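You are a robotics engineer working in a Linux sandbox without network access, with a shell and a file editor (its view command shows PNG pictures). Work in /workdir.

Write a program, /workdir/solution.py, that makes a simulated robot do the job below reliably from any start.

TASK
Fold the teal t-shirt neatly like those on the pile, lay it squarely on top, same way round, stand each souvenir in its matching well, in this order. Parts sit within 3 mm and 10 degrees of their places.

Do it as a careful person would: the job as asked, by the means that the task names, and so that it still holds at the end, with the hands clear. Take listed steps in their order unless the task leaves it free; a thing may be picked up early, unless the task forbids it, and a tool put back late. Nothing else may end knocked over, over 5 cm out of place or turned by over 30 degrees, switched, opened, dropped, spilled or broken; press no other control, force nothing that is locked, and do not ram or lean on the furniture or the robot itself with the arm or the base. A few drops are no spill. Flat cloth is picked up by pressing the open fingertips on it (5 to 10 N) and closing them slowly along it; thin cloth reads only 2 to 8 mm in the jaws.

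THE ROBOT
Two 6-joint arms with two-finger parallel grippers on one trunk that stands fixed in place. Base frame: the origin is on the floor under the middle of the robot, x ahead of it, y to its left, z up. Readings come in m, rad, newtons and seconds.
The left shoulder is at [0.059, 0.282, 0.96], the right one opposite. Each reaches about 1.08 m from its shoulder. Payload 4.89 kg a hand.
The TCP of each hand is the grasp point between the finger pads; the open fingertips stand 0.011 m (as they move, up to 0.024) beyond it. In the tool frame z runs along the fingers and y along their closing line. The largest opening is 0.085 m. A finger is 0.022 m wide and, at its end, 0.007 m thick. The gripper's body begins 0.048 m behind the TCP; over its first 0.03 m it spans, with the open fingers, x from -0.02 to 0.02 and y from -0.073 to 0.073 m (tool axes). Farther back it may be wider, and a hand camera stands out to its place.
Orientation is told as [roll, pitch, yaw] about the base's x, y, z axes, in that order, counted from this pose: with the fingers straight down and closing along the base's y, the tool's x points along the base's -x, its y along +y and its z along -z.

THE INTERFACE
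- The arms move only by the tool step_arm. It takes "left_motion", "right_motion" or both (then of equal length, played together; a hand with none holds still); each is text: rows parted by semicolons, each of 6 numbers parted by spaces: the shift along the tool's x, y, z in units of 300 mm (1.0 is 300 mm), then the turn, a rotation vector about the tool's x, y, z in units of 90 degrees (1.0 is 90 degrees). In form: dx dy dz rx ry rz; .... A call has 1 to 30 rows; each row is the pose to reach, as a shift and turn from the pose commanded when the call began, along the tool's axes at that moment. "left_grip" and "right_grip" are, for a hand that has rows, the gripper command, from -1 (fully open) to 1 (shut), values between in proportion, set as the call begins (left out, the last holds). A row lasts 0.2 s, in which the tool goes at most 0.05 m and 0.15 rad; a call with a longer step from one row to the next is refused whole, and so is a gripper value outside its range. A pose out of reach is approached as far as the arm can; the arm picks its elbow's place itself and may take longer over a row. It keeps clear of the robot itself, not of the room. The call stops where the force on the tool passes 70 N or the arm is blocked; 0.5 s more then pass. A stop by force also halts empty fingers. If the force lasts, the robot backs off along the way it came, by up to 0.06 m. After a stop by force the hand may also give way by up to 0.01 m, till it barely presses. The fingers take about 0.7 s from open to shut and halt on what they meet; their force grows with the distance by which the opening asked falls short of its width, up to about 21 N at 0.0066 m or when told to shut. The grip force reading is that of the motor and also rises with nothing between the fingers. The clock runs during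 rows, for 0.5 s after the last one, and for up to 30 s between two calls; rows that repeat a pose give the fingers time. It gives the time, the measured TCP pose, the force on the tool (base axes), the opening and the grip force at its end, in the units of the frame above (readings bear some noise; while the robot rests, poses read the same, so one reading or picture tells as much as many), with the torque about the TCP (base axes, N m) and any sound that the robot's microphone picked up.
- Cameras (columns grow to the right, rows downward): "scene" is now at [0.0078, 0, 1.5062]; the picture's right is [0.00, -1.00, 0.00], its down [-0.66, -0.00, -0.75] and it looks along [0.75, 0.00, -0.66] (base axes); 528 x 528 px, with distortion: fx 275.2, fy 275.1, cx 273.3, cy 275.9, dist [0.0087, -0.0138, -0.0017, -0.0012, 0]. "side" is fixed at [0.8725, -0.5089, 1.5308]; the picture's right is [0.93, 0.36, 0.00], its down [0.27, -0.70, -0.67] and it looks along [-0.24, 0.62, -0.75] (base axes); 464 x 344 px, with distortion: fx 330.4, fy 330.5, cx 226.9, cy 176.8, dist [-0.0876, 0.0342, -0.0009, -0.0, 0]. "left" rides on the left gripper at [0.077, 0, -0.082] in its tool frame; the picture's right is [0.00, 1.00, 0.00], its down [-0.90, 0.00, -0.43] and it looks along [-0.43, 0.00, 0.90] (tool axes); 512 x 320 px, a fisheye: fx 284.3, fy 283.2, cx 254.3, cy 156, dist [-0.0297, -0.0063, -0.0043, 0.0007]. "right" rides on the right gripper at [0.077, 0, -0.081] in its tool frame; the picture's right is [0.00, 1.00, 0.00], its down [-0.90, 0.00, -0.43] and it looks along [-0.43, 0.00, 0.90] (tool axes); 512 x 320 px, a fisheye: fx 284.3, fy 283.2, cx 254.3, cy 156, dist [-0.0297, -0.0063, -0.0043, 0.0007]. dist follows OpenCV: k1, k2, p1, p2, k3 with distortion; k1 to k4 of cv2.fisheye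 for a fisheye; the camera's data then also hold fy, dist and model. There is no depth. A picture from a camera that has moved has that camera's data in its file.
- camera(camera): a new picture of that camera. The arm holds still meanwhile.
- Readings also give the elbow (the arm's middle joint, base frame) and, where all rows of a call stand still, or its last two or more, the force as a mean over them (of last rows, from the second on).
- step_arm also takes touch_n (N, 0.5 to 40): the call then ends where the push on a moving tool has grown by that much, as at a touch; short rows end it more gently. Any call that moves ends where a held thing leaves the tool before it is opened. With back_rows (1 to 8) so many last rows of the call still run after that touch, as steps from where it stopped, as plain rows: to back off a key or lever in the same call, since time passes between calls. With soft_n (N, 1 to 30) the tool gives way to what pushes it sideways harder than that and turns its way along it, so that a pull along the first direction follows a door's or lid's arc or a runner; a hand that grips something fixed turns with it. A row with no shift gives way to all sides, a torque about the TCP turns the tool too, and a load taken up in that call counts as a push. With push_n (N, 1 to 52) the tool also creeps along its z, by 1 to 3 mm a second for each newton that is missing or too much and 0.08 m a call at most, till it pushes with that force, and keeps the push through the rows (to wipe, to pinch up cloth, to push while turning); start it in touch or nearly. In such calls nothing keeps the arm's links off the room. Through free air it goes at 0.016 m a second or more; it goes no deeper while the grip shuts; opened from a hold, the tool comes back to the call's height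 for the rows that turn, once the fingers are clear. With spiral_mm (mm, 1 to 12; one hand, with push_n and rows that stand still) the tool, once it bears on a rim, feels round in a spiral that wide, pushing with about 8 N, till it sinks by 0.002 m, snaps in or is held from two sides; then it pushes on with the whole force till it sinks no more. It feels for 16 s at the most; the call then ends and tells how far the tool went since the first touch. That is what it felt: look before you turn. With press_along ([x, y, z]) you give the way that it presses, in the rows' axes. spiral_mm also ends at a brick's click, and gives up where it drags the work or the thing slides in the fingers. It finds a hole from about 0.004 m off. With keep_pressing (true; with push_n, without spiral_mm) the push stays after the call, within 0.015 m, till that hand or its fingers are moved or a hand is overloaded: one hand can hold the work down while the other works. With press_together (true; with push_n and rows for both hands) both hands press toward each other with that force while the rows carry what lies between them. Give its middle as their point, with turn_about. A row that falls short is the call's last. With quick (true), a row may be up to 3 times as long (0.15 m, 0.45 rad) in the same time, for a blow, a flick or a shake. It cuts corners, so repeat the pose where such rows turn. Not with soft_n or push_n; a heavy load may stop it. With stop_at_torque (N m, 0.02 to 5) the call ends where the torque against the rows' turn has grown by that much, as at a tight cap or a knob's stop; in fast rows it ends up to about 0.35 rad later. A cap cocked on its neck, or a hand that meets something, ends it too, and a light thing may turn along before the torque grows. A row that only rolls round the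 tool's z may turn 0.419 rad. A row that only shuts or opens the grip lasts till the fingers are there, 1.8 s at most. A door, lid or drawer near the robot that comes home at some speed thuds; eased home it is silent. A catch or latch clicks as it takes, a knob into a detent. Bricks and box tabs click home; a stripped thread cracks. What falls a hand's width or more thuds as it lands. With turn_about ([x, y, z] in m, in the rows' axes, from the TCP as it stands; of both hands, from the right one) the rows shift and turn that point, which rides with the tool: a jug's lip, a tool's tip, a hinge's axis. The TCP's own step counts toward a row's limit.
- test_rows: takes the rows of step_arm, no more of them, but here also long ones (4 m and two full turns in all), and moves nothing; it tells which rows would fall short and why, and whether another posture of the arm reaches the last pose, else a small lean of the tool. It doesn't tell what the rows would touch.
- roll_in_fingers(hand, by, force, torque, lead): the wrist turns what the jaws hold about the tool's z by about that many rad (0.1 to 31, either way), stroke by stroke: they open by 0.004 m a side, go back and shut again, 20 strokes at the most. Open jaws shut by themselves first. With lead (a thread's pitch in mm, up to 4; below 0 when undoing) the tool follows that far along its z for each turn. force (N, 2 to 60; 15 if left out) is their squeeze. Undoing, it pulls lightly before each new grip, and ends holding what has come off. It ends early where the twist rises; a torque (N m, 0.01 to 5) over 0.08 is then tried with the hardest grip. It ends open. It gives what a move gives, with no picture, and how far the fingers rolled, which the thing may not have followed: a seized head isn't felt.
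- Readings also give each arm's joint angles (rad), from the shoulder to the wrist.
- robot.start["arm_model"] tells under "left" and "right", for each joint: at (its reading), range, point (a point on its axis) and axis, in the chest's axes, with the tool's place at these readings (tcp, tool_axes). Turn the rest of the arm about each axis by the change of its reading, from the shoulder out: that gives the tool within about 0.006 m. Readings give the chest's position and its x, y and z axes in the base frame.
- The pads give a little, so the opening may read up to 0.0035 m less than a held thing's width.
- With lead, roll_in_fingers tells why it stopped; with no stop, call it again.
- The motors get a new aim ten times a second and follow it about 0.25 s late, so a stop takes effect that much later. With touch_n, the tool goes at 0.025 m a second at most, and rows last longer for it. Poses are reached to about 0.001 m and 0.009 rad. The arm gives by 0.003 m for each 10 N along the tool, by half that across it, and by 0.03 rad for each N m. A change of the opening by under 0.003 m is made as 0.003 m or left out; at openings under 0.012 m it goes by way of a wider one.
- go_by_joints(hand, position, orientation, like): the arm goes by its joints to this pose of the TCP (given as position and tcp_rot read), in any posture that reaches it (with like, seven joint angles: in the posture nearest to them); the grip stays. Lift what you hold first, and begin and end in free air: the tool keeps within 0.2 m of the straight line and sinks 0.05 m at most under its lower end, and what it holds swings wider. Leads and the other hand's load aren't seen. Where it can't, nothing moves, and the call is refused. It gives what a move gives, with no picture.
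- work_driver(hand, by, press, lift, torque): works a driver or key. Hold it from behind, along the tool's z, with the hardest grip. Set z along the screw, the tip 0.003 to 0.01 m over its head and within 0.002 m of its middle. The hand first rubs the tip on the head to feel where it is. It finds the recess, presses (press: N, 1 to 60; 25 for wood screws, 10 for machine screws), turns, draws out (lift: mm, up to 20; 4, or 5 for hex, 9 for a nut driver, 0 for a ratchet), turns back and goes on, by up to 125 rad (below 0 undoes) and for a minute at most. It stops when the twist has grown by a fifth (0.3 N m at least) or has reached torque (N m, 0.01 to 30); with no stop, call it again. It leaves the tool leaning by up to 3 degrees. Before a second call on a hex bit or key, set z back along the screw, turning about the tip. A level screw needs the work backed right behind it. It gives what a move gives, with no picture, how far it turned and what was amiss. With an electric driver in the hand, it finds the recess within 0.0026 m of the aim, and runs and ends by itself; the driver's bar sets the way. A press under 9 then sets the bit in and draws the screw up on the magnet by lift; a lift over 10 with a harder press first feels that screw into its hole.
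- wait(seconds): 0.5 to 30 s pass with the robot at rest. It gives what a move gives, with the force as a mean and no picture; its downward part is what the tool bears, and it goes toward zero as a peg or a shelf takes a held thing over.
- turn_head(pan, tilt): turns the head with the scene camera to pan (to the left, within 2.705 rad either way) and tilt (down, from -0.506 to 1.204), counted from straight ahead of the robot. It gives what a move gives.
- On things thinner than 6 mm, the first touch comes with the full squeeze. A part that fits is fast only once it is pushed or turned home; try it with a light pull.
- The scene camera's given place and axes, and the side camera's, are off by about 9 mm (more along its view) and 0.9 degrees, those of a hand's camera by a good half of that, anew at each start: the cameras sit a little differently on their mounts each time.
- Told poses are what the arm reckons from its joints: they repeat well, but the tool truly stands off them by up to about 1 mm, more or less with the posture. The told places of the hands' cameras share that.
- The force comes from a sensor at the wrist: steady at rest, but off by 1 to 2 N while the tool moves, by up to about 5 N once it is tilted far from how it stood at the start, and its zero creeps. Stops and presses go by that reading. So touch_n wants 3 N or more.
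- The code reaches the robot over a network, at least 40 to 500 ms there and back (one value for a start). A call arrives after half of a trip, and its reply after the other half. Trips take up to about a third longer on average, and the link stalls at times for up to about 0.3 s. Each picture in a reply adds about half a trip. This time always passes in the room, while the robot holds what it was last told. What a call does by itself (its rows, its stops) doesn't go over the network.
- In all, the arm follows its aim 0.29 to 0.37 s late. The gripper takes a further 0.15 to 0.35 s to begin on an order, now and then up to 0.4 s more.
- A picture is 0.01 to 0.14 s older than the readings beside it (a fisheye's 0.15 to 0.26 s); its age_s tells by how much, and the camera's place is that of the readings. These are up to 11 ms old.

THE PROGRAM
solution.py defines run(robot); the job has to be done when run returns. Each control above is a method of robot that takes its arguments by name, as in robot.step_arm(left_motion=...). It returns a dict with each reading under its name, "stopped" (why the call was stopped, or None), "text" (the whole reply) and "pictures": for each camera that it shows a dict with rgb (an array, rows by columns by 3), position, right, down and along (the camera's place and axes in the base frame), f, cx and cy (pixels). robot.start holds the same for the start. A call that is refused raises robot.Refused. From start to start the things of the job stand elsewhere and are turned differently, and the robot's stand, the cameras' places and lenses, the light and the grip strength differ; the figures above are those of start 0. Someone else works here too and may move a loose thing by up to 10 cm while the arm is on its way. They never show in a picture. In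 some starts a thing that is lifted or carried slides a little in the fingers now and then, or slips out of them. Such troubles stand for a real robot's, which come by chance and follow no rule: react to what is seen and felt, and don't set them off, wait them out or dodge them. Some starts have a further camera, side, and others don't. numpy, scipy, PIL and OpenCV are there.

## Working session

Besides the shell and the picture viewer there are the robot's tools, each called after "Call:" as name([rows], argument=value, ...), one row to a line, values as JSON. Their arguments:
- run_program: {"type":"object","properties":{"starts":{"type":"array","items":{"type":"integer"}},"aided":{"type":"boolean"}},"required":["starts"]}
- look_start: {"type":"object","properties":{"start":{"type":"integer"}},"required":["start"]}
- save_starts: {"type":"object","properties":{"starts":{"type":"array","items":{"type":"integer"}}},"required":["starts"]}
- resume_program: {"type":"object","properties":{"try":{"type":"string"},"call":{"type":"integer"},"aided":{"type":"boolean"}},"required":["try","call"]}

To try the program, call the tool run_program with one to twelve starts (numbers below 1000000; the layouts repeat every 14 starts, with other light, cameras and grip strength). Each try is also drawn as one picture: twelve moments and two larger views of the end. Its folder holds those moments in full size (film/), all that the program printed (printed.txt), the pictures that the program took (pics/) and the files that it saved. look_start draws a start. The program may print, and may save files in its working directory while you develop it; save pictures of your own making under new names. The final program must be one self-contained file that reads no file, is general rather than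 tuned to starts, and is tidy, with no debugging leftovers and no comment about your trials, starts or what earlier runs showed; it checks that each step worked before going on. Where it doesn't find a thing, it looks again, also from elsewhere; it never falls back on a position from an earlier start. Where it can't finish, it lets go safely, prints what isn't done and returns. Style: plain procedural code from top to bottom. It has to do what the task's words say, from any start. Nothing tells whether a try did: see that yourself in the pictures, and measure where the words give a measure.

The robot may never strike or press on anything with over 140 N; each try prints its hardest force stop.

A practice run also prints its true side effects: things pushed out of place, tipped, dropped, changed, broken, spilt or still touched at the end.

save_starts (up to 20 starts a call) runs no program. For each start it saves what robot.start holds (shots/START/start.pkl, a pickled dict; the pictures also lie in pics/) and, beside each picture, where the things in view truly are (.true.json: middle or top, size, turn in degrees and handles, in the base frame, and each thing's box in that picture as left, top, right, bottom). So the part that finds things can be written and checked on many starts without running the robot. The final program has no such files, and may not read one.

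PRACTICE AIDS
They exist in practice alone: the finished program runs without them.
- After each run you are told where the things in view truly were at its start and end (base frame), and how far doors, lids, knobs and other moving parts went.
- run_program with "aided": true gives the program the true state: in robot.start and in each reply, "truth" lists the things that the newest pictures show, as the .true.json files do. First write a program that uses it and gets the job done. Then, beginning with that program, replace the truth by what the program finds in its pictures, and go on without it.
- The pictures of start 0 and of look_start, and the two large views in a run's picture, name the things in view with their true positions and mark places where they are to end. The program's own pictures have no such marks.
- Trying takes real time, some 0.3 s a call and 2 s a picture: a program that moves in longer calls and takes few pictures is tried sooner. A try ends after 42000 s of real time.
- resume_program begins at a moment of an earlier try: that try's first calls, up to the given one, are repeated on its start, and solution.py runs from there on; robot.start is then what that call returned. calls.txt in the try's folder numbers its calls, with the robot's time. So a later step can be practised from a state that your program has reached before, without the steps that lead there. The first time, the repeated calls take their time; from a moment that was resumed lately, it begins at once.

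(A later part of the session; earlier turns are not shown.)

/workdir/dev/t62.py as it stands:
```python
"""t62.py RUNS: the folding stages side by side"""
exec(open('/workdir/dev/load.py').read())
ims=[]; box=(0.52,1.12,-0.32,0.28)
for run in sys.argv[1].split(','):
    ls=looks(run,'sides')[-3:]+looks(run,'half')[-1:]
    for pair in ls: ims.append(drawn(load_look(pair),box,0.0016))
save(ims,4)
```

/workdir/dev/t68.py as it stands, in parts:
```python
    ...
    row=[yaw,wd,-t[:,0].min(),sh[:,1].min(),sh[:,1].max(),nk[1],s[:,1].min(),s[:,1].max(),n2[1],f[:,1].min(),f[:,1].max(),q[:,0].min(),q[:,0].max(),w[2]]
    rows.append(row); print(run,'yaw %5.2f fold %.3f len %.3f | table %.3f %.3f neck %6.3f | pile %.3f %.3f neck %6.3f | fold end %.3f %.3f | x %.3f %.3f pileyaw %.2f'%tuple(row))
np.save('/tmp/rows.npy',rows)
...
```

View /workdir/v/a.png

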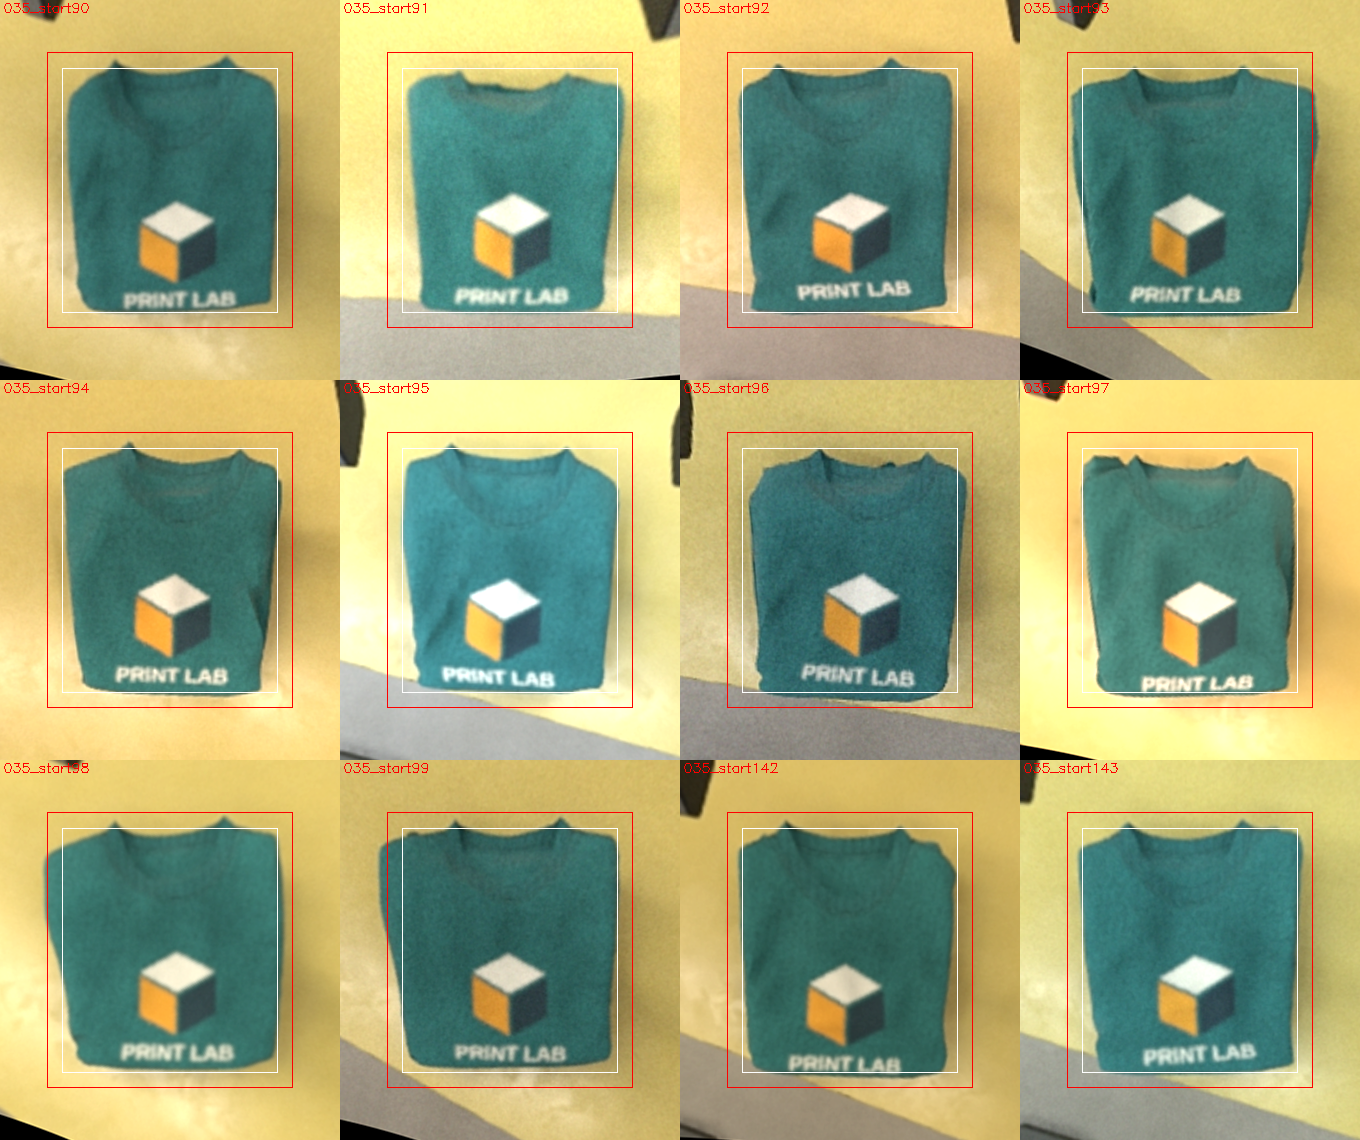

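```bash
cd /workdir && python3 dev/t68.py '024_*,025_*,026_*,030_*,032_*,035_*' > /tmp/t68.txt; grep start /tmp/t68.txt | awk '{print $NF, $0}' | sort -n | cut -d' ' -f2- | sed 's/_start/ /; s/fold end/fe/; s/pileyaw/py/' | cut -c1-150; tail -3 /tmp/t68.txt
```

```text
024 35 yaw  0.15 fold 0.187 len 0.224 | table -0.097 0.116 neck  0.013 | pile -0.100 0.110 neck  0.010 | fe -0.090 0.096 | x -0.128 0.114 py 0.05
026 64 yaw -0.04 fold 0.192 len 0.223 | table -0.098 0.110 neck  0.006 | pile -0.117 0.105 neck -0.015 | fe -0.094 0.099 | x -0.126 0.124 py 0.06
035 91 yaw -0.01 fold 0.180 len 0.225 | table -0.096 0.103 neck  0.014 | pile -0.111 0.101 neck  0.013 | fe -0.093 0.088 | x -0.122 0.113 py 0.06
025 50 yaw  0.07 fold 0.217 len 0.226 | table -0.115 0.116 neck  0.005 | pile -0.116 0.126 neck -0.000 | fe -0.102 0.117 | x -0.123 0.122 py 0.07
025 49 yaw  0.09 fold 0.215 len 0.237 | table -0.106 0.119 neck  0.016 | pile -0.116 0.130 neck  0.012 | fe -0.105 0.116 | x -0.123 0.123 py 0.08
030 77 yaw -0.10 fold 0.194 len 0.221 | table -0.105 0.108 neck -0.041 | pile -0.115 0.107 neck  0.021 | fe -0.095 0.102 | x -0.125 0.120 py 0.10
035 94 yaw -0.06 fold 0.186 len 0.223 | table -0.097 0.112 neck -0.008 | pile -0.109 0.105 neck  0.001 | fe -0.094 0.094 | x -0.125 0.122 py 0.13
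024 38 yaw  0.07 fold 0.200 len 0.223 | table -0.103 0.124 neck  0.015 | pile -0.111 0.122 neck  0.016 | fe -0.095 0.105 | x -0.126 0.118 py 0.14
024 32 yaw  0.02 fold 0.202 len 0.221 | table -0.113 0.116 neck  0.015 | pile -0.110 0.111 neck -0.021 | fe -0.096 0.102 | x -0.127 0.111 py 0.15
024 40 yaw -0.02 fold 0.206 len 0.204 | table -0.109 0.109 neck  0.003 | pile -0.113 0.118 neck  0.006 | fe -0.098 0.105 | x -0.127 0.115 py 0.15
030 74 yaw -0.14 fold 0.201 len 0.219 | table -0.102 0.111 neck  0.005 | pile -0.111 0.104 neck -0.020 | fe -0.100 0.103 | x -0.125 0.123 py 0.16
032 82 yaw -0.12 fold 0.196 len 0.224 | table -0.109 0.105 neck -0.009 | pile -0.114 0.114 neck -0.026 | fe -0.096 0.100 | x -0.124 0.120 py 0.16
035 92 yaw -0.05 fold 0.194 len 0.223 | table -0.098 0.110 neck  0.015 | pile -0.101 0.110 neck  0.024 | fe -0.095 0.097 | x -0.122 0.129 py 0.16
035 96 yaw  0.12 fold 0.190 len 0.232 | table -0.093 0.117 neck  0.017 | pile -0.114 0.100 neck -0.014 | fe -0.098 0.093 | x -0.130 0.119 py 0.16
026 60 yaw -0.01 fold 0.182 len 0.225 | table -0.107 0.115 neck -0.015 | pile -0.102 0.117 neck  0.015 | fe -0.093 0.094 | x -0.125 0.117 py 0.17
025 43 yaw -0.12 fold 0.194 len 0.221 | table -0.111 0.110 neck  0.005 | pile -0.124 0.109 neck -0.031 | fe -0.097 0.106 | x -0.119 0.121 py 0.18
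025 46 yaw  0.03 fold 0.190 len 0.219 | table -0.098 0.114 neck  0.008 | pile -0.114 0.107 neck -0.025 | fe -0.097 0.100 | x -0.120 0.124 py 0.18
024 36 yaw  0.06 fold 0.195 len 0.222 | table -0.104 0.102 neck  0.008 | pile -0.107 0.110 neck  0.010 | fe -0.094 0.106 | x -0.126 0.124 py 0.20
026 54 yaw  0.08 fold 0.195 len 0.217 | table -0.098 0.115 neck  0.019 | pile -0.108 0.108 neck  0.012 | fe -0.098 0.100 | x -0.124 0.119 py 0.20
030 68 yaw  0.02 fold 0.198 len 0.217 | table -0.108 0.105 neck  0.001 | pile -0.116 0.111 neck -0.019 | fe -0.100 0.107 | x -0.119 0.128 py 0.20
024 31 yaw  0.14 fold 0.208 len 0.210 | table -0.100 0.125 neck  0.017 | pile -0.108 0.119 neck -0.009 | fe -0.101 0.105 | x -0.126 0.119 py 0.23
025 52 yaw -0.01 fold 0.196 len 0.217 | table -0.098 0.118 neck  0.012 | pile -0.101 0.120 neck  0.008 | fe -0.098 0.103 | x -0.119 0.130 py 0.26
025 44 yaw -0.00 fold 0.206 len 0.220 | table -0.112 0.113 neck  0.012 | pile -0.116 0.117 neck  0.003 | fe -0.101 0.105 | x -0.121 0.128 py 0.27
026 58 yaw  0.06 fold 0.178 len 0.221 | table -0.096 0.107 neck -0.004 | pile -0.112 0.105 neck -0.025 | fe -0.095 0.088 | x -0.121 0.125 py 0.27
030 66 yaw  0.03 fold 0.207 len 0.216 | table -0.102 0.117 neck  0.016 | pile -0.115 0.121 neck  0.001 | fe -0.105 0.107 | x -0.117 0.128 py 0.27
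032 80 yaw -0.02 fold 0.200 len 0.220 | table -0.099 0.111 neck  0.014 | pile -0.106 0.117 neck  0.031 | fe -0.097 0.100 | x -0.122 0.118 py 0.27
025 53 yaw  0.16 fold 0.215 len 0.233 | table -0.114 0.128 neck  0.010 | pile -0.117 0.131 neck -0.001 | fe -0.102 0.115 | x -0.133 0.121 py 0.28
035 95 yaw  0.08 fold 0.193 len 0.218 | table -0.103 0.102 neck  0.009 | pile -0.106 0.106 neck -0.004 | fe -0.094 0.094 | x -0.122 0.123 py 0.28
024 29 yaw -0.04 fold 0.199 len 0.213 | table -0.104 0.114 neck  0.012 | pile -0.102 0.118 neck -0.012 | fe -0.096 0.105 | x -0.122 0.118 py 0.29
026 59 yaw  0.06 fold 0.195 len 0.229 | table -0.097 0.119 neck  0.007 | pile -0.103 0.117 neck  0.015 | fe -0.097 0.102 | x -0.125 0.121 py 0.29
030 73 yaw  0.10 fold 0.199 len 0.227 | table -0.098 0.119 neck  0.021 | pile -0.108 0.110 neck -0.014 | fe -0.102 0.100 | x -0.125 0.127 py 0.29
024 39 yaw  0.00 fold 0.186 len 0.218 | table -0.109 0.110 neck -0.007 | pile -0.110 0.110 neck -0.016 | fe -0.088 0.101 | x -0.128 0.114 py 0.30
025 45 yaw  0.16 fold 0.183 len 0.233 | table -0.094 0.123 neck  0.018 | pile -0.105 0.111 neck -0.001 | fe -0.088 0.097 | x -0.123 0.120 py 0.30
032 84 yaw  0.24 fold 0.199 len 0.236 | table -0.100 0.114 neck  0.017 | pile -0.117 0.119 neck  0.011 | fe -0.099 0.104 | x -0.136 0.131 py 0.30
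032 87 yaw  0.12 fold 0.199 len 0.223 | table -0.104 0.112 neck  0.004 | pile -0.122 0.110 neck  0.010 | fe -0.102 0.101 | x -0.118 0.127 py 0.30
035 143 yaw -0.02 fold 0.194 len 0.234 | table -0.096 0.112 neck  0.023 | pile -0.110 0.110 neck  0.020 | fe -0.102 0.095 | x -0.124 0.126 py 0.30
035 142 yaw -0.01 fold 0.192 len 0.218 | table -0.097 0.107 neck  0.018 | pile -0.103 0.110 neck -0.002 | fe -0.095 0.102 | x -0.127 0.124 py 0.37
025 47 yaw -0.04 fold 0.186 len 0.227 | table -0.097 0.109 neck  0.019 | pile -0.112 0.109 neck  0.013 | fe -0.091 0.097 | x -0.125 0.119 py 0.38
032 88 yaw  0.02 fold 0.196 len 0.224 | table -0.104 0.100 neck  0.007 | pile -0.114 0.123 neck  0.005 | fe -0.100 0.104 | x -0.125 0.122 py 0.38
024 33 yaw  0.04 fold 0.195 len 0.224 | table -0.104 0.117 neck  0.006 | pile -0.102 0.114 neck  0.016 | fe -0.094 0.101 | x -0.127 0.113 py 0.39
026 61 yaw  0.06 fold 0.196 len 0.222 | table -0.097 0.112 neck  0.024 | pile -0.104 0.117 neck  0.005 | fe -0.100 0.099 | x -0.120 0.125 py 0.39
032 89 yaw  0.18 fold 0.190 len 0.228 | table -0.101 0.112 neck  0.017 | pile -0.110 0.107 neck  0.015 | fe -0.098 0.095 | x -0.121 0.119 py 0.39
030 71 yaw  0.03 fold 0.183 len 0.223 | table -0.103 0.098 neck  0.005 | pile -0.113 0.103 neck -0.017 | fe -0.096 0.095 | x -0.120 0.115 py 0.40
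030 75 yaw -0.06 fold 0.183 len 0.232 | table -0.106 0.104 neck -0.000 | pile -0.117 0.100 neck -0.004 | fe -0.092 0.099 | x -0.127 0.125 py 0.40
030 70 yaw -0.12 fold 0.188 len 0.227 | table -0.099 0.103 neck  0.013 | pile -0.113 0.113 neck -0.003 | fe -0.093 0.093 | x -0.125 0.126 py 0.41
032 85 yaw -0.02 fold 0.231 len 0.219 | table -0.114 0.122 neck  0.010 | pile -0.115 0.151 neck  0.017 | fe -0.113 0.121 | x -0.121 0.127 py 0.42
032 86 yaw  0.07 fold 0.192 len 0.222 | table -0.098 0.110 neck  0.020 | pile -0.112 0.111 neck -0.007 | fe -0.094 0.098 | x -0.121 0.122 py 0.43
024 30 yaw  0.10 fold 0.201 len 0.212 | table -0.103 0.113 neck  0.005 | pile -0.109 0.121 neck  0.015 | fe -0.096 0.105 | x -0.126 0.118 py 0.44
030 72 yaw  0.09 fold 0.187 len 0.222 | table -0.098 0.113 neck  0.002 | pile -0.115 0.112 neck -0.006 | fe -0.099 0.093 | x -0.125 0.116 py 0.44
035 97 yaw  0.01 fold 0.196 len 0.217 | table -0.099 0.111 neck  0.014 | pile -0.102 0.107 neck -0.007 | fe -0.097 0.092 | x -0.125 0.112 py 0.47
035 90 yaw  0.02 fold 0.190 len 0.216 | table -0.095 0.109 neck  0.014 | pile -0.107 0.102 neck -0.006 | fe -0.101 0.093 | x -0.121 0.129 py 0.48
030 76 yaw  0.00 fold 0.188 len 0.225 | table -0.107 0.101 neck -0.005 | pile -0.118 0.101 neck -0.027 | fe -0.093 0.091 | x -0.128 0.124 py 0.52
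032 83 yaw  0.15 fold 0.185 len 0.229 | table -0.105 0.114 neck  0.011 | pile -0.120 0.135 neck -0.027 | fe -0.100 0.096 | x -0.123 0.127 py 0.52
035 99 yaw -0.00 fold 0.200 len 0.225 | table -0.098 0.110 neck  0.010 | pile -0.106 0.130 neck -0.008 | fe -0.100 0.107 | x -0.117 0.128 py 0.52
026 62 yaw  0.05 fold 0.198 len 0.216 | table -0.098 0.111 neck  0.003 | pile -0.102 0.120 neck -0.008 | fe -0.099 0.101 | x -0.118 0.121 py 0.53
025 48 yaw  0.11 fold 0.207 len 0.231 | table -0.102 0.121 neck  0.009 | pile -0.098 0.125 neck  0.009 | fe -0.097 0.112 | x -0.127 0.120 py 0.56
035 98 yaw -0.02 fold 0.194 len 0.223 | table -0.093 0.130 neck  0.019 | pile -0.112 0.125 neck -0.007 | fe -0.107 0.099 | x -0.119 0.128 py 0.58
025 42 yaw -0.12 fold 0.206 len 0.223 | table -0.109 0.120 neck  0.007 | pile -0.119 0.121 neck -0.015 | fe -0.102 0.103 | x -0.126 0.117 py 0.59
025 51 yaw  0.09 fold 0.205 len 0.216 | table -0.104 0.110 neck  0.012 | pile -0.111 0.122 neck  0.004 | fe -0.099 0.111 | x -0.119 0.118 py 0.59
026 65 yaw -0.07 fold 0.179 len 0.231 | table -0.102 0.097 neck  0.016 | pile -0.105 0.110 neck  0.008 | fe -0.090 0.098 | x -0.124 0.125 py 0.59
035 93 yaw  0.12 fold 0.205 len 0.230 | table -0.106 0.112 neck  0.014 | pile -0.125 0.117 neck -0.005 | fe -0.111 0.099 | x -0.126 0.120 py 0.59
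024 37 yaw  0.05 fold 0.194 len 0.223 | table -0.109 0.108 neck  0.003 | pile -0.109 0.113 neck -0.011 | fe -0.093 0.101 | x -0.126 0.120 py 0.60
026 56 yaw  0.07 fold 0.198 len 0.221 | table -0.102 0.109 neck  0.008 | pile -0.106 0.110 neck  0.006 | fe -0.098 0.100 | x -0.124 0.121 py 0.60
032 79 yaw  0.08 fold 0.207 len 0.216 | table -0.115 0.112 neck  0.013 | pile -0.120 0.122 neck  0.016 | fe -0.101 0.107 | x -0.124 0.118 py 0.60
024 41 yaw -0.10 fold 0.199 len 0.219 | table -0.107 0.108 neck  0.001 | pile -0.115 0.113 neck -0.007 | fe -0.091 0.110 | x -0.126 0.115 py 0.63
026 55 yaw  0.14 fold 0.188 len 0.221 | table -0.090 0.110 neck  0.024 | pile -0.112 0.108 neck  0.028 | fe -0.094 0.096 | x -0.124 0.119 py 0.63
030 69 yaw  0.03 fold 0.186 len 0.223 | table -0.094 0.117 neck  0.013 | pile -0.103 0.105 neck  0.021 | fe -0.098 0.092 | x -0.122 0.126 py 0.64
mid [ 0.3516 -0.    ] 0.3021206057004619 0.004516935001917032 0.005256708275995822 0.0016934345739090066 0.005011060772731494
neck [ 0.2498 -0.0023] 0.17195495095597613
width 0.21435271429591232 0.008752984296485019 0.22472370892537763 0.01143615376547008 0.6442904874364019
```

```bash
cd /workdir && python3 dev/t62.py 035_start93,035_start98,035_start99,035_start97
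```

```text
(no output)
```

View /workdir/v/a.png

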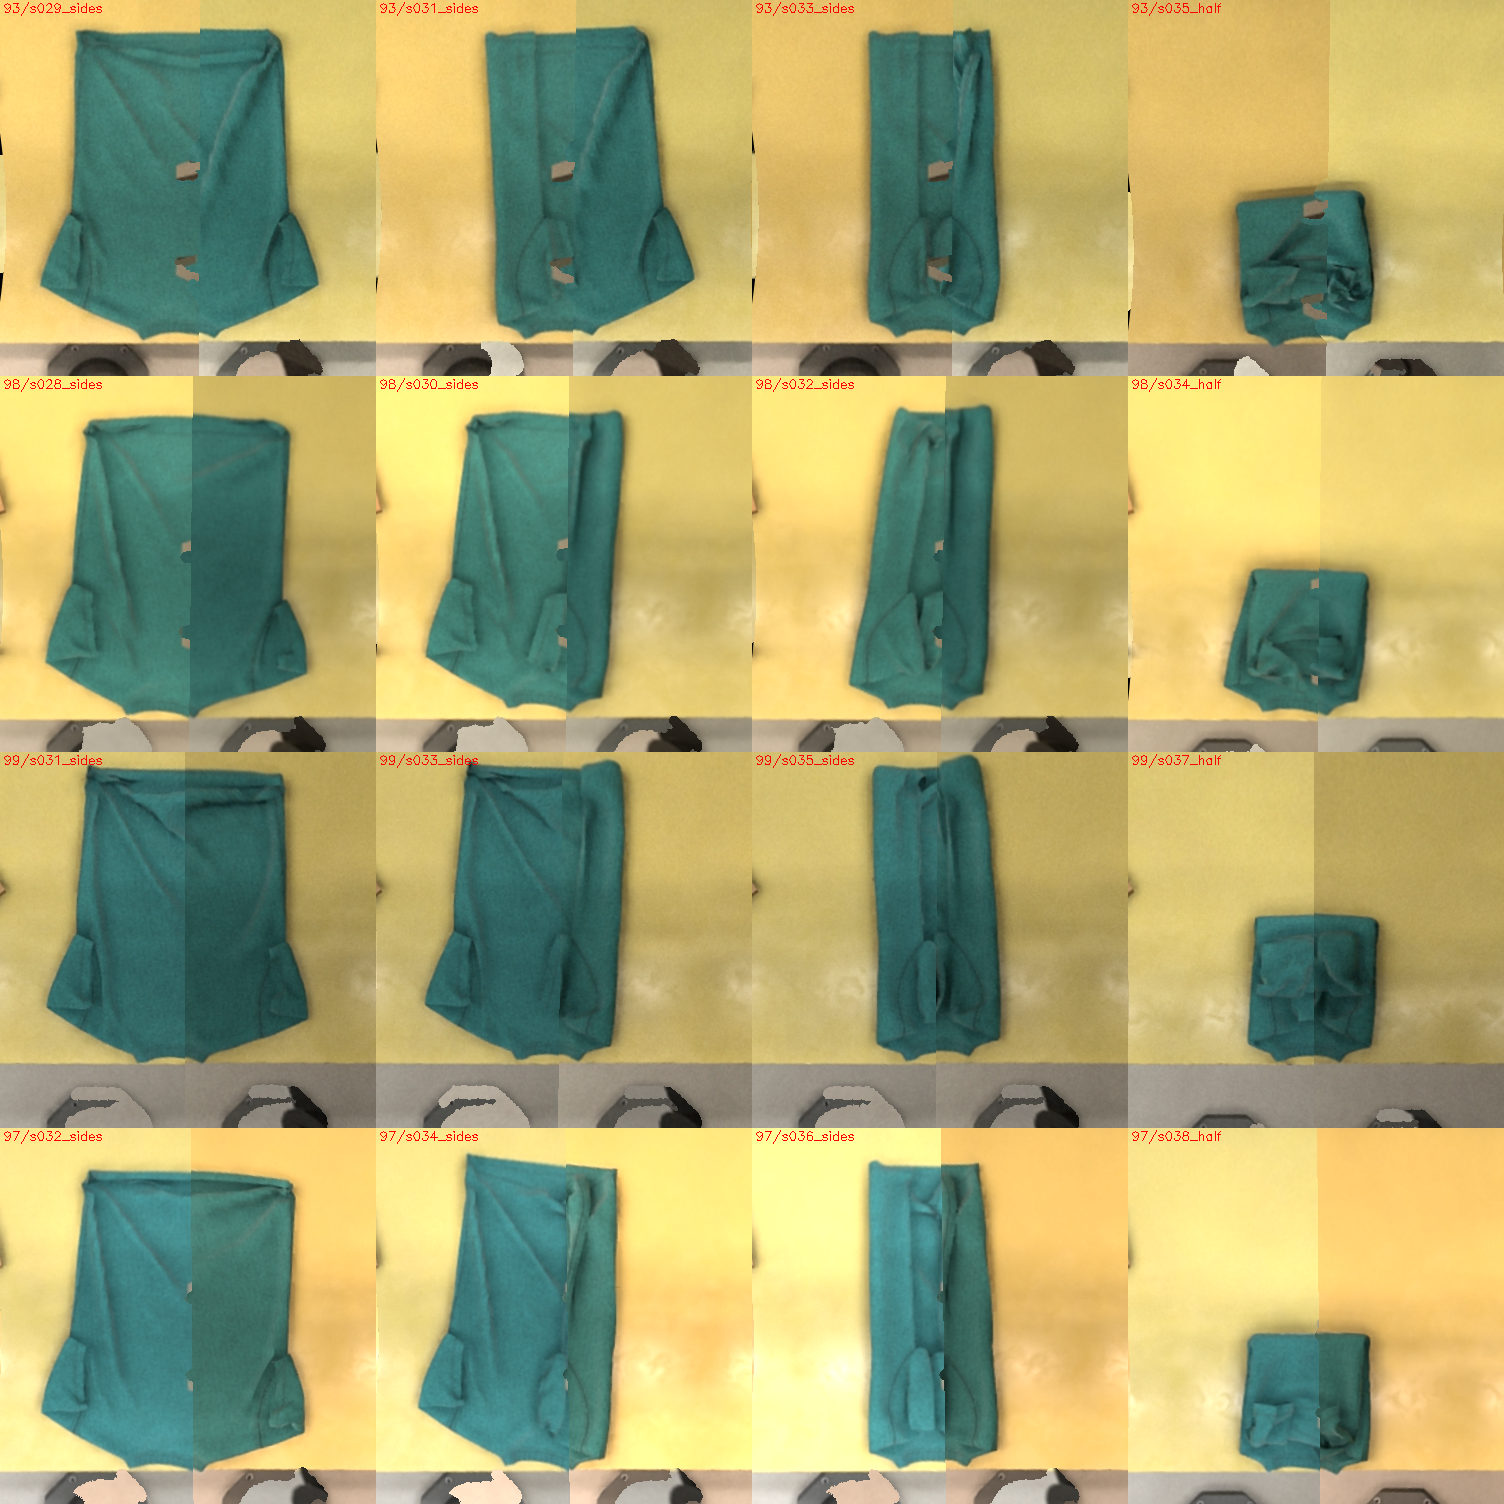

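```bash
cd /workdir && for d in runs/024_*; do s=${d##*start}; echo -n "$s "; grep "view result" $d/log.txt | tail -1 | grep -o "'size': [^]]*]\|'yaw': [-0-9.]*\|'centre': [^]]*]" | tr '\n' ' '; grep "024_start$s " /tmp/t68.txt | grep -o "pile [-0-9. ]*neck\|| x .*" | tr '\n' ' '; echo; done; ls runs/035_start93 runs/035_start93/film | grep -v pkl | head -40; python3 dev/t74.py '035_*'
```

```text
29 'centre': [0.821, -0.247, 0.795] pile -0.102 0.118 neck | x -0.122 0.118 pileyaw 0.29 
30 'centre': [0.701, -0.308, 0.797] pile -0.109 0.121 neck | x -0.126 0.118 pileyaw 0.44 
31 'centre': [0.699, -0.278, 0.795] pile -0.108 0.119 neck | x -0.126 0.119 pileyaw 0.23 
32 'centre': [0.8, -0.245, 0.797] pile -0.110 0.111 neck | x -0.127 0.111 pileyaw 0.15 
33 'centre': [0.732, -0.292, 0.796] pile -0.102 0.114 neck | x -0.127 0.113 pileyaw 0.39 
35 'centre': [0.684, -0.236, 0.798] pile -0.100 0.110 neck | x -0.128 0.114 pileyaw 0.05 
36 'centre': [0.673, -0.238, 0.796] pile -0.107 0.110 neck | x -0.126 0.124 pileyaw 0.20 
37 'centre': [0.714, -0.296, 0.798] pile -0.109 0.113 neck | x -0.126 0.120 pileyaw 0.60 
38 'centre': [0.787, -0.267, 0.795] pile -0.111 0.122 neck | x -0.126 0.118 pileyaw 0.14 
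39 'centre': [0.695, -0.273, 0.795] pile -0.110 0.110 neck | x -0.128 0.114 pileyaw 0.30 
40 'centre': [0.694, -0.278, 0.794] pile -0.113 0.118 neck | x -0.127 0.115 pileyaw 0.15 
41 'centre': [0.819, -0.255, 0.794] pile -0.115 0.113 neck | x -0.126 0.115 pileyaw 0.63 
runs/035_start93:
calls.txt
film
film.png
pics
printed.txt
solution.py

runs/035_start93/film:
00_0s.png
01_25s.png
02_48s.png
03_72s.png
04_96s.png
05_124s.png
06_156s.png
07_195s.png
08_244s.png
09_305s.png
10_394s.png
11_481s.png
035 90 L 460 w 317 324 326 328 n3 | strip  -93   97  -91  105  -81  107  -69  114  -59  119 | pile -106  102 x -120  128
035 91 L 457 w 340 340 342 341 n3 | strip -111   86  -99   90  -83  100  -66  103  -52  104 | pile -111  100 x -121  113
035 92 L 484 w 339 343 344 343 n3 | strip -103   97  -99   98  -84  104  -73  112  -63  121 | pile -100  109 x -122  129
035 93 L 484 w 328 332 332 336 n3 | strip -110  101 -107   98 -101   98 -100   99  -95  100 | pile -125  116 x -126  120
035 94 L 462 w 342 339 343 342 n3 | strip  -84  110  -79  105  -81  101  -77   97  -77   87 | pile -108  105 x -124  122
035 95 L 483 w 325 329 334 337 n3 | strip -124   79 -111   82  -99   86  -89   86  -85   86 | pile -105  106 x -121  122
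035 96 L 468 w 332 334 336 338 n3 | strip -105  100  -93   98  -79  104  -61  112  -43  118 | pile -114   99 x -130  118
035 97 L 472 w 335 335 341 340 n3 | strip -110   98 -104  100  -87  112  -73  120  -57  128 | pile -101  107 x -125  111
035 98 L 475 w 325 326 328 332 n3 | strip  -99  115  -97  109  -90  102  -83   99  -78   94 | pile -111  124 x -119  127
035 99 L 463 w 318 320 326 330 n3 | strip -107   90 -107   95  -93  104  -81  113  -68  117 | pile -106  130 x -117  128
035 142 L 477 w 329 335 336 339 n3 | strip -106   93 -104   92  -90   96  -80  100  -74   99 | pile -103  110 x -126  123
035 143 L 463 w 337 339 341 342 n3 | strip -106  101  -95  105  -81  115  -67  125  -51  130 | pile -110  109 x -123  125
```

```bash
cd /workdir && sed -n 100,112p runs/035_start93/calls.txt | cut -c1-260; cat dev/t65.py | head -20; cat dev/t63.py
```

```text
100 153.2 s camera
101 155.4 s step_arm
102 155.5 s camera
103 155.7 s camera
104 157.2 s step_arm
105 158.3 s step_arm
106 164.4 s step_arm
107 165.3 s step_arm
108 167.5 s step_arm
109 170.0 s step_arm
110 171.3 s step_arm
111 172.6 s step_arm
112 173.9 s step_arm
"""t65.py RUNS: durations of the calls before the first sides look"""
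exec(open('/workdir/dev/load.py').read())
for r in sys.argv[1].split(','):
  for d in sorted(glob.glob('/workdir/runs/'+r),key=lambda d:(d.split('_start')[0],int(d.split('start')[-1]))):
    run=os.path.basename(d); ls=looks(run,'sides')
    if not ls: continue
    C=[l.split() for l in open(d+'/calls.txt') if l[0].isdigit()]
    cams=[i for i,c in enumerate(C) if c[-1]=='camera']
    k=cams[int(os.path.basename(ls[0][0])[1:4])-1]
    j=max(i for i in cams if i<k)
    T=np.array([float(c[1]) for c in C[j:k]])
    pts=cloth_points(load_look(ls[0])); far=np.percentile(pts[:,0],99); row=pts[np.abs(pts[:,0]-far+0.04)<0.01]
    print(run,'call',C[j][0],np.diff(T).round(1),'width %.3f  %.3f..%.3f'%(np.ptp(row[:,1]),row[:,1].min(),row[:,1].max()))
"""t63.py RUNS: spread, hem close-ups and the first sides look"""
exec(open('/workdir/dev/load.py').read())
ims=[]; box=(0.52,1.12,-0.32,0.28)
for run in sys.argv[1].split(','):
    ims.append(drawn(load_look(looks(run,'spread')[-1]),box,0.0016))
    for f in files(run,'hem_')[-2:]:
        p=load_look([f])[0]; t=p['tool'][0]+p['tool'][1][:,2]*0.06
        im=fused([p],square_round(t,0.075),0.0004); cv2.putText(im,os.path.basename(f),(3,12),0,0.42,(255,0,0),1); ims.append(im[:375,:375])
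    ims.append(drawn(load_look(looks(run,'sides')[0]),box,0.0016))
save(ims,4)
```

```bash
cd /workdir && cat src/g_fold.py
```

```text
# ---------------------------------------------------------------- folding

# From the neck to the hem, and to the cross fold, which leaves the hem's half a little shorter so that it stays hidden.
SHIRT_LENGTH, FOLD_LINE = 0.48, 0.247
# Beyond this x a forearm comes too near the table while it turns a side in.
FARTHEST_PINCH = 1.03


def swing(start, end, rise):
    """Points that carry a flap from one place to another: up in a quarter circle, across and gently down."""
    way, rise = unit(level(end - start, 0)), min(rise, dist(start, end) / 2)
    climb = [start + (way * (1 - np.cos(angle)) + UP * np.sin(angle)) * rise for angle in np.radians([30, 60, 90])]
    return climb + [level(end - way * rise, start[2] + rise), end]


def lay_face_down(width):
    """Draw the shirt by its hem over the table's edge, so that it lies on its face, the collar toward the robot."""
    near = state['near']
    end = min(near + SHIRT_LENGTH - 0.033, 1.057)
    haul([both(near - 0.08, height, width, 0.5, 0.6) for height in (0.53, 0.36)], settle=2)
    way = (near + 0.11, 0.3, 0.6), (end - 0.16, 0.14, 0.45), (end - 0.045, 0.03, 0.3), (end, 0.013, 0.3)
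    haul([both(x, height, width, 0.5, tilt) for x, height, tilt in way], 0.2)
    release(HANDS, 0.03)


def find_neck(points, along, last=None):
    """The middle between the neck's two peaks, near its `last` place. `along` leads from there to the hem."""
    left = np.cross(UP, along)
    up, aside = points @ along, points @ left
    places = np.arange(aside.min(), aside.max(), 0.002)
    edge = np.array([up[np.abs(aside - place) < 0.002].min(initial=2.0) for place in places])
    middles = places[edge < up.min() + 0.03] if last is None else last @ left + np.arange(-0.014, 0.015, 0.002)
    offsets, fits = np.arange(-0.072, 0.073, 0.002), []
    for middle, half, slope in product(middles, (0.046, 0.051, 0.056), np.arange(-0.2, 0.21, 0.04)):
        neckline = np.interp(np.abs(offsets) - half, (-0.05, -0.02, 0, 0.013, 0.03), (0.008, 0.006, 0, 0.013, 0.022))
        rest = np.interp(middle + offsets, places, edge, 2.0, 2.0) - neckline - slope * offsets
        fits.append((np.minimum(np.abs(rest - np.median(rest)), 0.008).mean(), middle, np.median(rest)))
    _, middle, end = min(fits)
    return along * end + left * middle


def shirt_axis(points):
    """The direction from the neck to the hem of the shirt that lies spread out."""
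    far = np.percentile(points[:, 0], 99)
    rows = [points[np.abs(points[:, 0] - far + back) < 0.004] for back in np.arange(0.05, 0.23, 0.02)]
    middles = [vec(row[:, 0].mean(), (row[:, 1].min() + row[:, 1].max()) / 2, 0) for row in rows if len(row)]
    return unit(vec(1, np.polyfit(*np.array(middles + [find_neck(points, AHEAD)] * 3).T[:2], 1)[0], 0))


def shows_print(pictures, points):
    """Whether the print is seen on the shirt that lies spread out."""
    places = points[np.linalg.norm(points - points.mean(axis=0), axis=1) < 0.12] + UP * (TABLE + 0.004)
    for picture in pictures:
        pixels = project(picture, places)
        red = sample(picture['rgb'][..., 0], pixels)
        log('print?', np.mean((red > 2.2 * np.median(red) + 20) & (sample(picture['blue'], pixels) > 0.2)))  #D
        if np.mean((red > 2.2 * np.median(red) + 20) & (sample(picture['blue'], pixels) > 0.2)) > 0.006:
            return True
    return False


def lies_spread(points, least_hem):
    """Whether the shirt lies at its full size, with neither shoulder tucked under and no slack in its hem."""
    along = shirt_axis(points)
    up, aside = (points - find_neck(points, along)).dot(np.c_[along, np.cross(UP, along)]).T
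    shoulders, length = aside[up < 0.1], np.percentile(up, 99.5)
    hem = np.ptp(aside[np.abs(up - length + 0.03) < 0.005])
    log('spread?', length, len(points) * 4e-6, shoulders.min(), shoulders.max(), hem)  #D
    return (length > 0.42 and len(points) * 0.002 ** 2 > 0.135 and hem > least_hem
            and min(-shoulders.min(), shoulders.max()) > 0.16)


def lay_flat():
    """Open the shirt out and lay it on its face, over again till it lies smooth. Returns the places that it covers."""
    corners = rope_ends()
    for least_hem in (0.316, 0.313, 0.305, 0.29):
        width = take_hem(spread_out(corners))
        tag('laydown')  #D
        lay_face_down(width)
        tag('sides')  #D
        points, pictures = find_shirt()
        if shows_print(pictures, points):
            # Strung out by its other sleeve, it comes to lie the other way up.
            pick_up(SIDE['right'])
            corners = string_out('right', 'left')
        elif lies_spread(points, least_hem):
            return points
        else:
            corners = {hand: corner(points, LEFT * SIDE[hand]) for hand in HANDS}
    raise Setback('the shirt does not lie flat')


def turn_in(spots, ends, outwards, gap):
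    """Pinch one side of the shirt at spots (hand -> place) and swing it inward to the given ends."""
    side = np.sign(outwards[1])
    poses = {hand: pinch_pose(hand, spot, heading(-side * 0.55), gap, 0.4) if SIDE[hand] == side
             else pinch_pose(hand, spot, heading(side * 0.7), gap, 0.56) for hand, spot in spots.items()}
    if len(spots) == 1:
        make_way(*spots)
    # The hand from the other side comes in low, under its partner's forearm.
    hover({hand: (p + (UP * 0.035 - outwards * 0.18) * (SIDE[hand] != side), axes)
           for hand, (p, axes) in poses.items()}, gap)
    move({hand: (p + UP * 0.04, axes) for hand, (p, axes) in poses.items()}, settle=2)
    missed = pinch(poses)
    if not missed:
        steps = [{} for _ in range(5)]
        for hand, spot in spots.items():
            way = swing(level(spot, TABLE + 0.004), level(ends[hand], TABLE + 0.016), 0.06)
            for step, tip, share in zip(steps, way, (0.4, 0.8, 1, 1, 1)):
                lean = spin(np.cross(UP, outwards) * 0.25 * share * (SIDE[hand] == side))
                step[hand] = tipped(hand, tip, lean @ poses[hand][1])
        move({hand: [step[hand] for step in steps] for hand in spots}, 0.15)
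    release(spots, 0.03)
    for hand in spots:
        if SIDE[hand] != side:
            move({hand: (vec(0.74, MIDDLE - side * 0.15, 0.9), aim(hand)[1])}, 0.35)
    return not missed


def fold_side(points, neck, along, hand, bite, gap):
    """Turn one side of the shirt in: that side's hand takes the hem's corner, the other one the sleeve."""
    outwards = np.cross(UP, along) * SIDE[hand]
    up, out = (points - neck) @ along, (points - neck) @ outwards
    tip, inward = corner(points[up < 0.27], outwards)
    spots = {OTHER[hand]: tip + inward * (bite + 0.006)}
    if out[up > 0.33].max() > 0.125:
        hem = up[out > out[up > up.max() - 0.08].max() - 0.04].max()
        height = min(hem - 0.035, (FARTHEST_PINCH - neck[0]) / along[0])
        spots[hand] = neck + along * height + outwards * (out[np.abs(up - height) < 0.01].max() - bite)
    # The second side makes up for what the first one is too wide or too narrow at the shoulder.
    first = -out[up < 0.16].min()
    shoulder, ends = 0.111 - np.clip(first - 0.1, -0.008, 0.008) * (first < 0.135), {}
    for holder, spot in spots.items():
        far = (spot - neck) @ outwards
        line, pull = (0.103 - bite, 0) if holder == hand else (shoulder + 0.15 * max(far - 0.2, 0) - bite / 2, 0.015)
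        ends[holder] = spot - outwards * 2 * (far - line) - along * pull
    log('side', hand, {h: np.round([(s - neck) @ along, (s - neck) @ outwards, (ends[h] - neck) @ outwards], 3).tolist() for h, s in spots.items()})  #D
    return turn_in(spots, ends, outwards, gap)


def fold_sides(points):
    """Turn the sides in till the shirt is a strip. Returns the places that it covers, its neck and its axis."""
    along, neck, bite, gap = shirt_axis(points), None, 0.003, 0.03
    for turns in range(5):
        neck = find_neck(points, along, neck)
        up, aside = (points - neck) @ along, (points - neck) @ np.cross(UP, along)  #D
        log('frame', neck, along, 'length', up.max(), 'widths', [[int(1000 * f(aside[np.abs(up - u) < 0.005], initial=0)) for f in (np.min, np.max)] for u in (0.06, 0.14, 0.22, 0.3, 0.37)])  #D
        aside = (points - neck) @ np.cross(UP, along)
        if np.abs(aside).max() < 0.135 or turns == 4:
            break
        if not fold_side(points, neck, along, max(HANDS, key=lambda hand: (aside * SIDE[hand]).max()), bite, gap):
            bite, gap = bite + 0.004, gap + 0.006
        points, _ = find_shirt(z=TABLE + 0.008)
    return points, neck, along


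def fold_half(points, neck, along):
    """Bring the strip's hem over to the collar."""
    left = np.cross(UP, along)
    up, aside = (points - neck) @ along, (points - neck) @ left
    height = min(np.percentile(up, 99.5) - 0.028, (1.015 - neck[0]) / along[0])
    row = aside[np.abs(up - height) < 0.01]
    spots = {hand: neck + along * height + left * SIDE[hand] * ((row * SIDE[hand]).max() - 0.02) for hand in HANDS}
    yaws = {hand: -SIDE[hand] * np.interp(spot[0], (0.97, 1.015), (1.25, 0.9)) for hand, spot in spots.items()}
    poses = {hand: pinch_pose(hand, spot, heading(yaws[hand]), 0.042, 0.4) for hand, spot in spots.items()}
    log('half', neck, along, 'length', up.max(), height, row.min(), row.max(), [pose[1][:, 2].round(2).tolist() for pose in poses.values()])  #D
    pinch_at(poses, 0.042)
    shift = -along * 2 * (height - FOLD_LINE) - left * (row.max() + row.min()) / 2
    ways = {hand: swing(level(spot, TABLE + 0.008), level(spot + shift, TABLE + 0.03), 0.14)
            for hand, spot in spots.items()}
    haul([{hand: tipped(hand, ways[hand][k], poses[hand][1]) for hand in HANDS} for k in range(5)], 0.16)
    release(HANDS, 0.03)


def packet_fold(points):
    """The middle of the packet's fold, which is its far edge, the yaw square to it, and the packet's width there."""
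    ys = np.median(points[:, 1]) + np.linspace(-0.07, 0.07, 15)
    edge = np.array([(y, points[np.abs(points[:, 1] - y) < 0.003, 0].max()) for y in ys])
    ahead = heading(-np.arctan(np.polyfit(*edge.T, 1)[0]))
    far, left = np.mean(edge @ ahead[1::-1]), np.cross(UP, ahead)
    right_end, left_end = np.percentile((points @ left)[points @ ahead > far - 0.04], (0.5, 99.5))
    return ahead * far + left * (left_end + right_end) / 2, bearing(ahead), left_end - right_end


def is_neat(points):
    """Whether the packet is square and of the size of those on the pile."""
    _, yaw, at_fold = packet_fold(points)
    length, width, _ = np.ptp(points @ spin(UP * yaw), axis=0)
    filled = len(points) * 0.002 ** 2 / (length * width)
    log('neat?', at_fold, length, width, filled)  #D
    return at_fold > 0.16 and 0.18 < width < 0.245 and 0.19 < length < 0.26 and filled > 0.81


def holding_fold(middle, yaw, tilt, half, gap=0.0):
    """Poses of both hands at the ends of the packet's fold."""
    turn = spin(UP * yaw) @ spin(-LEFT * tilt)
    return {hand: tips_at(middle + heading(yaw + np.pi / 2) * side * half, turn @ down(-side * np.pi / 2, 0.3), gap)
            for hand, side in SIDE.items()}


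def over_pile(pile, half, *way):
    """Steps of both hands with the fold, given as distance ahead of the pile's middle, height over it and tilt."""
    return [holding_fold(placed(vec(ahead, 0, height), pile, PILE_TOP), pile[2], tilt, half)
            for ahead, height, tilt in way]


# The fold's way while the hanging packet is laid down, its collar end first.
LAYING = ((0.0, 0.26, 0.7), (0.135, 0.26, 1.1), (0.135, 0.21, 1.1), (0.03, 0.125, 0.95), (-0.062, 0.035, 0.85),
          (-0.092, 0.015, 0.85))


def ready_for_packet(pile):
    """Whether the pile at (x, y, yaw) lies on the table, clear of the packet and within reach of both hands."""
    corners = placed(block(0.225, 0.206, 0), pile, 0)
    return (corners[:, 0].min() > state['near'] - 0.03 and corners[:, 1].max() < state['border']
            and all(reachable(hand, *step[hand], 0.809) for step in over_pile(pile, 0.085, *LAYING) for hand in HANDS))


def fetch_pile():
    """Push the pile to where both hands reach it."""
    state.setdefault('home', look_at_pile())
    for _ in range(5):
        here = state['pile']
        if ready_for_packet(here):
            return
        goals = [vec(x, state['border'] - gap - 0.1125 * np.sin(yaw) - 0.103 * np.cos(yaw), yaw)
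                 for x, gap, yaw in product(np.arange(0.7, 0.87, 0.02), (0.022, 0.04), np.arange(0.0, 0.6, 0.1))]
        slacks = vec(0.012, -0.01, 0), vec(-0.025, 0.008, 0.13)
        goals = [goal for goal in goals if all(ready_for_packet(goal + slack) for slack in slacks)]
        if not goals:
            break
        shove_pile(sorted(goals, key=lambda goal: abs(wrap(bearing(goal - here) - (goal[2] + here[2] + np.pi) / 2))
                          + 0.08 * abs(goal[2] - here[2]) / dist(goal, here))[:12])
    raise Setback('cannot bring the pile within reach')


def lay_on_pile(points):
    """Take the packet by the ends of its fold and lay it on the pile, collar side up."""
    fold, yaw, width = packet_fold(points)
    log('packet', fold, yaw, width, 'neck', spin(-UP * yaw) @ (find_neck(points, heading(yaw)) - fold))  #D
    half, back = min(width / 2 - 0.02, 0.1), -heading(yaw)
    poses = holding_fold(level(fold + back * 0.006, TABLE + 0.004), yaw, 0, half, 0.055)
    pinch_at(poses, 0.055)
    haul([holding_fold(level(fold + back * way, TABLE + height), yaw, 0, half)
          for way, height in ((0.02, 0.08), (0.08, 0.2), (0.1, 0.28))], 0.15)
    pile = state['pile'] - heading(state['pile'][2]) * np.clip(np.ptp(points @ back) - 0.206, -0.01, 0.04) / 2
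    steps = over_pile(pile, half, *LAYING)
    haul(steps[:2], 0.15, settle=5)
    state['top'] = PILE_TOP + 0.025
    haul(steps[2:], 0.12)
    grip({hand: 0.03 for hand in HANDS}, 2)
    steps = over_pile(pile, half, (-0.132, 0.025, 0.85)) + over_pile(pile, half + 0.05, (-0.152, 0.1, 0.6))
    move({hand: [step[hand] for step in steps] for hand in HANDS}, 0.12)


def lies_squarely(picture, pile):
    """Whether nothing hangs out over the pile at (x, y, yaw), and the print shows in its place on top."""
    box, z, axes = square_round(pile, 0.22), PILE_TOP + 0.015, spin(UP * pile[2])[:2, :2]
    beyond = np.abs((cloth_points([picture], box, z)[:, :2] - pile[:2]) @ axes).max(axis=0) - np.array(FOLDED) / 2
    red, places = top_view(picture, picture['rgb'][..., 0], box, 0.002, z)
    places = (places[..., :2] - pile[:2]) @ axes
    red *= (np.abs(places) < (0.1, 0.07)).all(axis=-1)
    for emblem in blobs(morph(red > 0.55 * np.percentile(red, 99.5), cv2.MORPH_OPEN, 5), 250)[:1]:
        along, across = (places[emblem].min(axis=0) + places[emblem].max(axis=0)) / 2
        log('square?', beyond, along, across, emblem.sum())  #D
        return beyond.max() < 0.015 and emblem.sum() < 1500 and -0.07 < along < -0.01 and abs(across) < 0.02
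    return False
```

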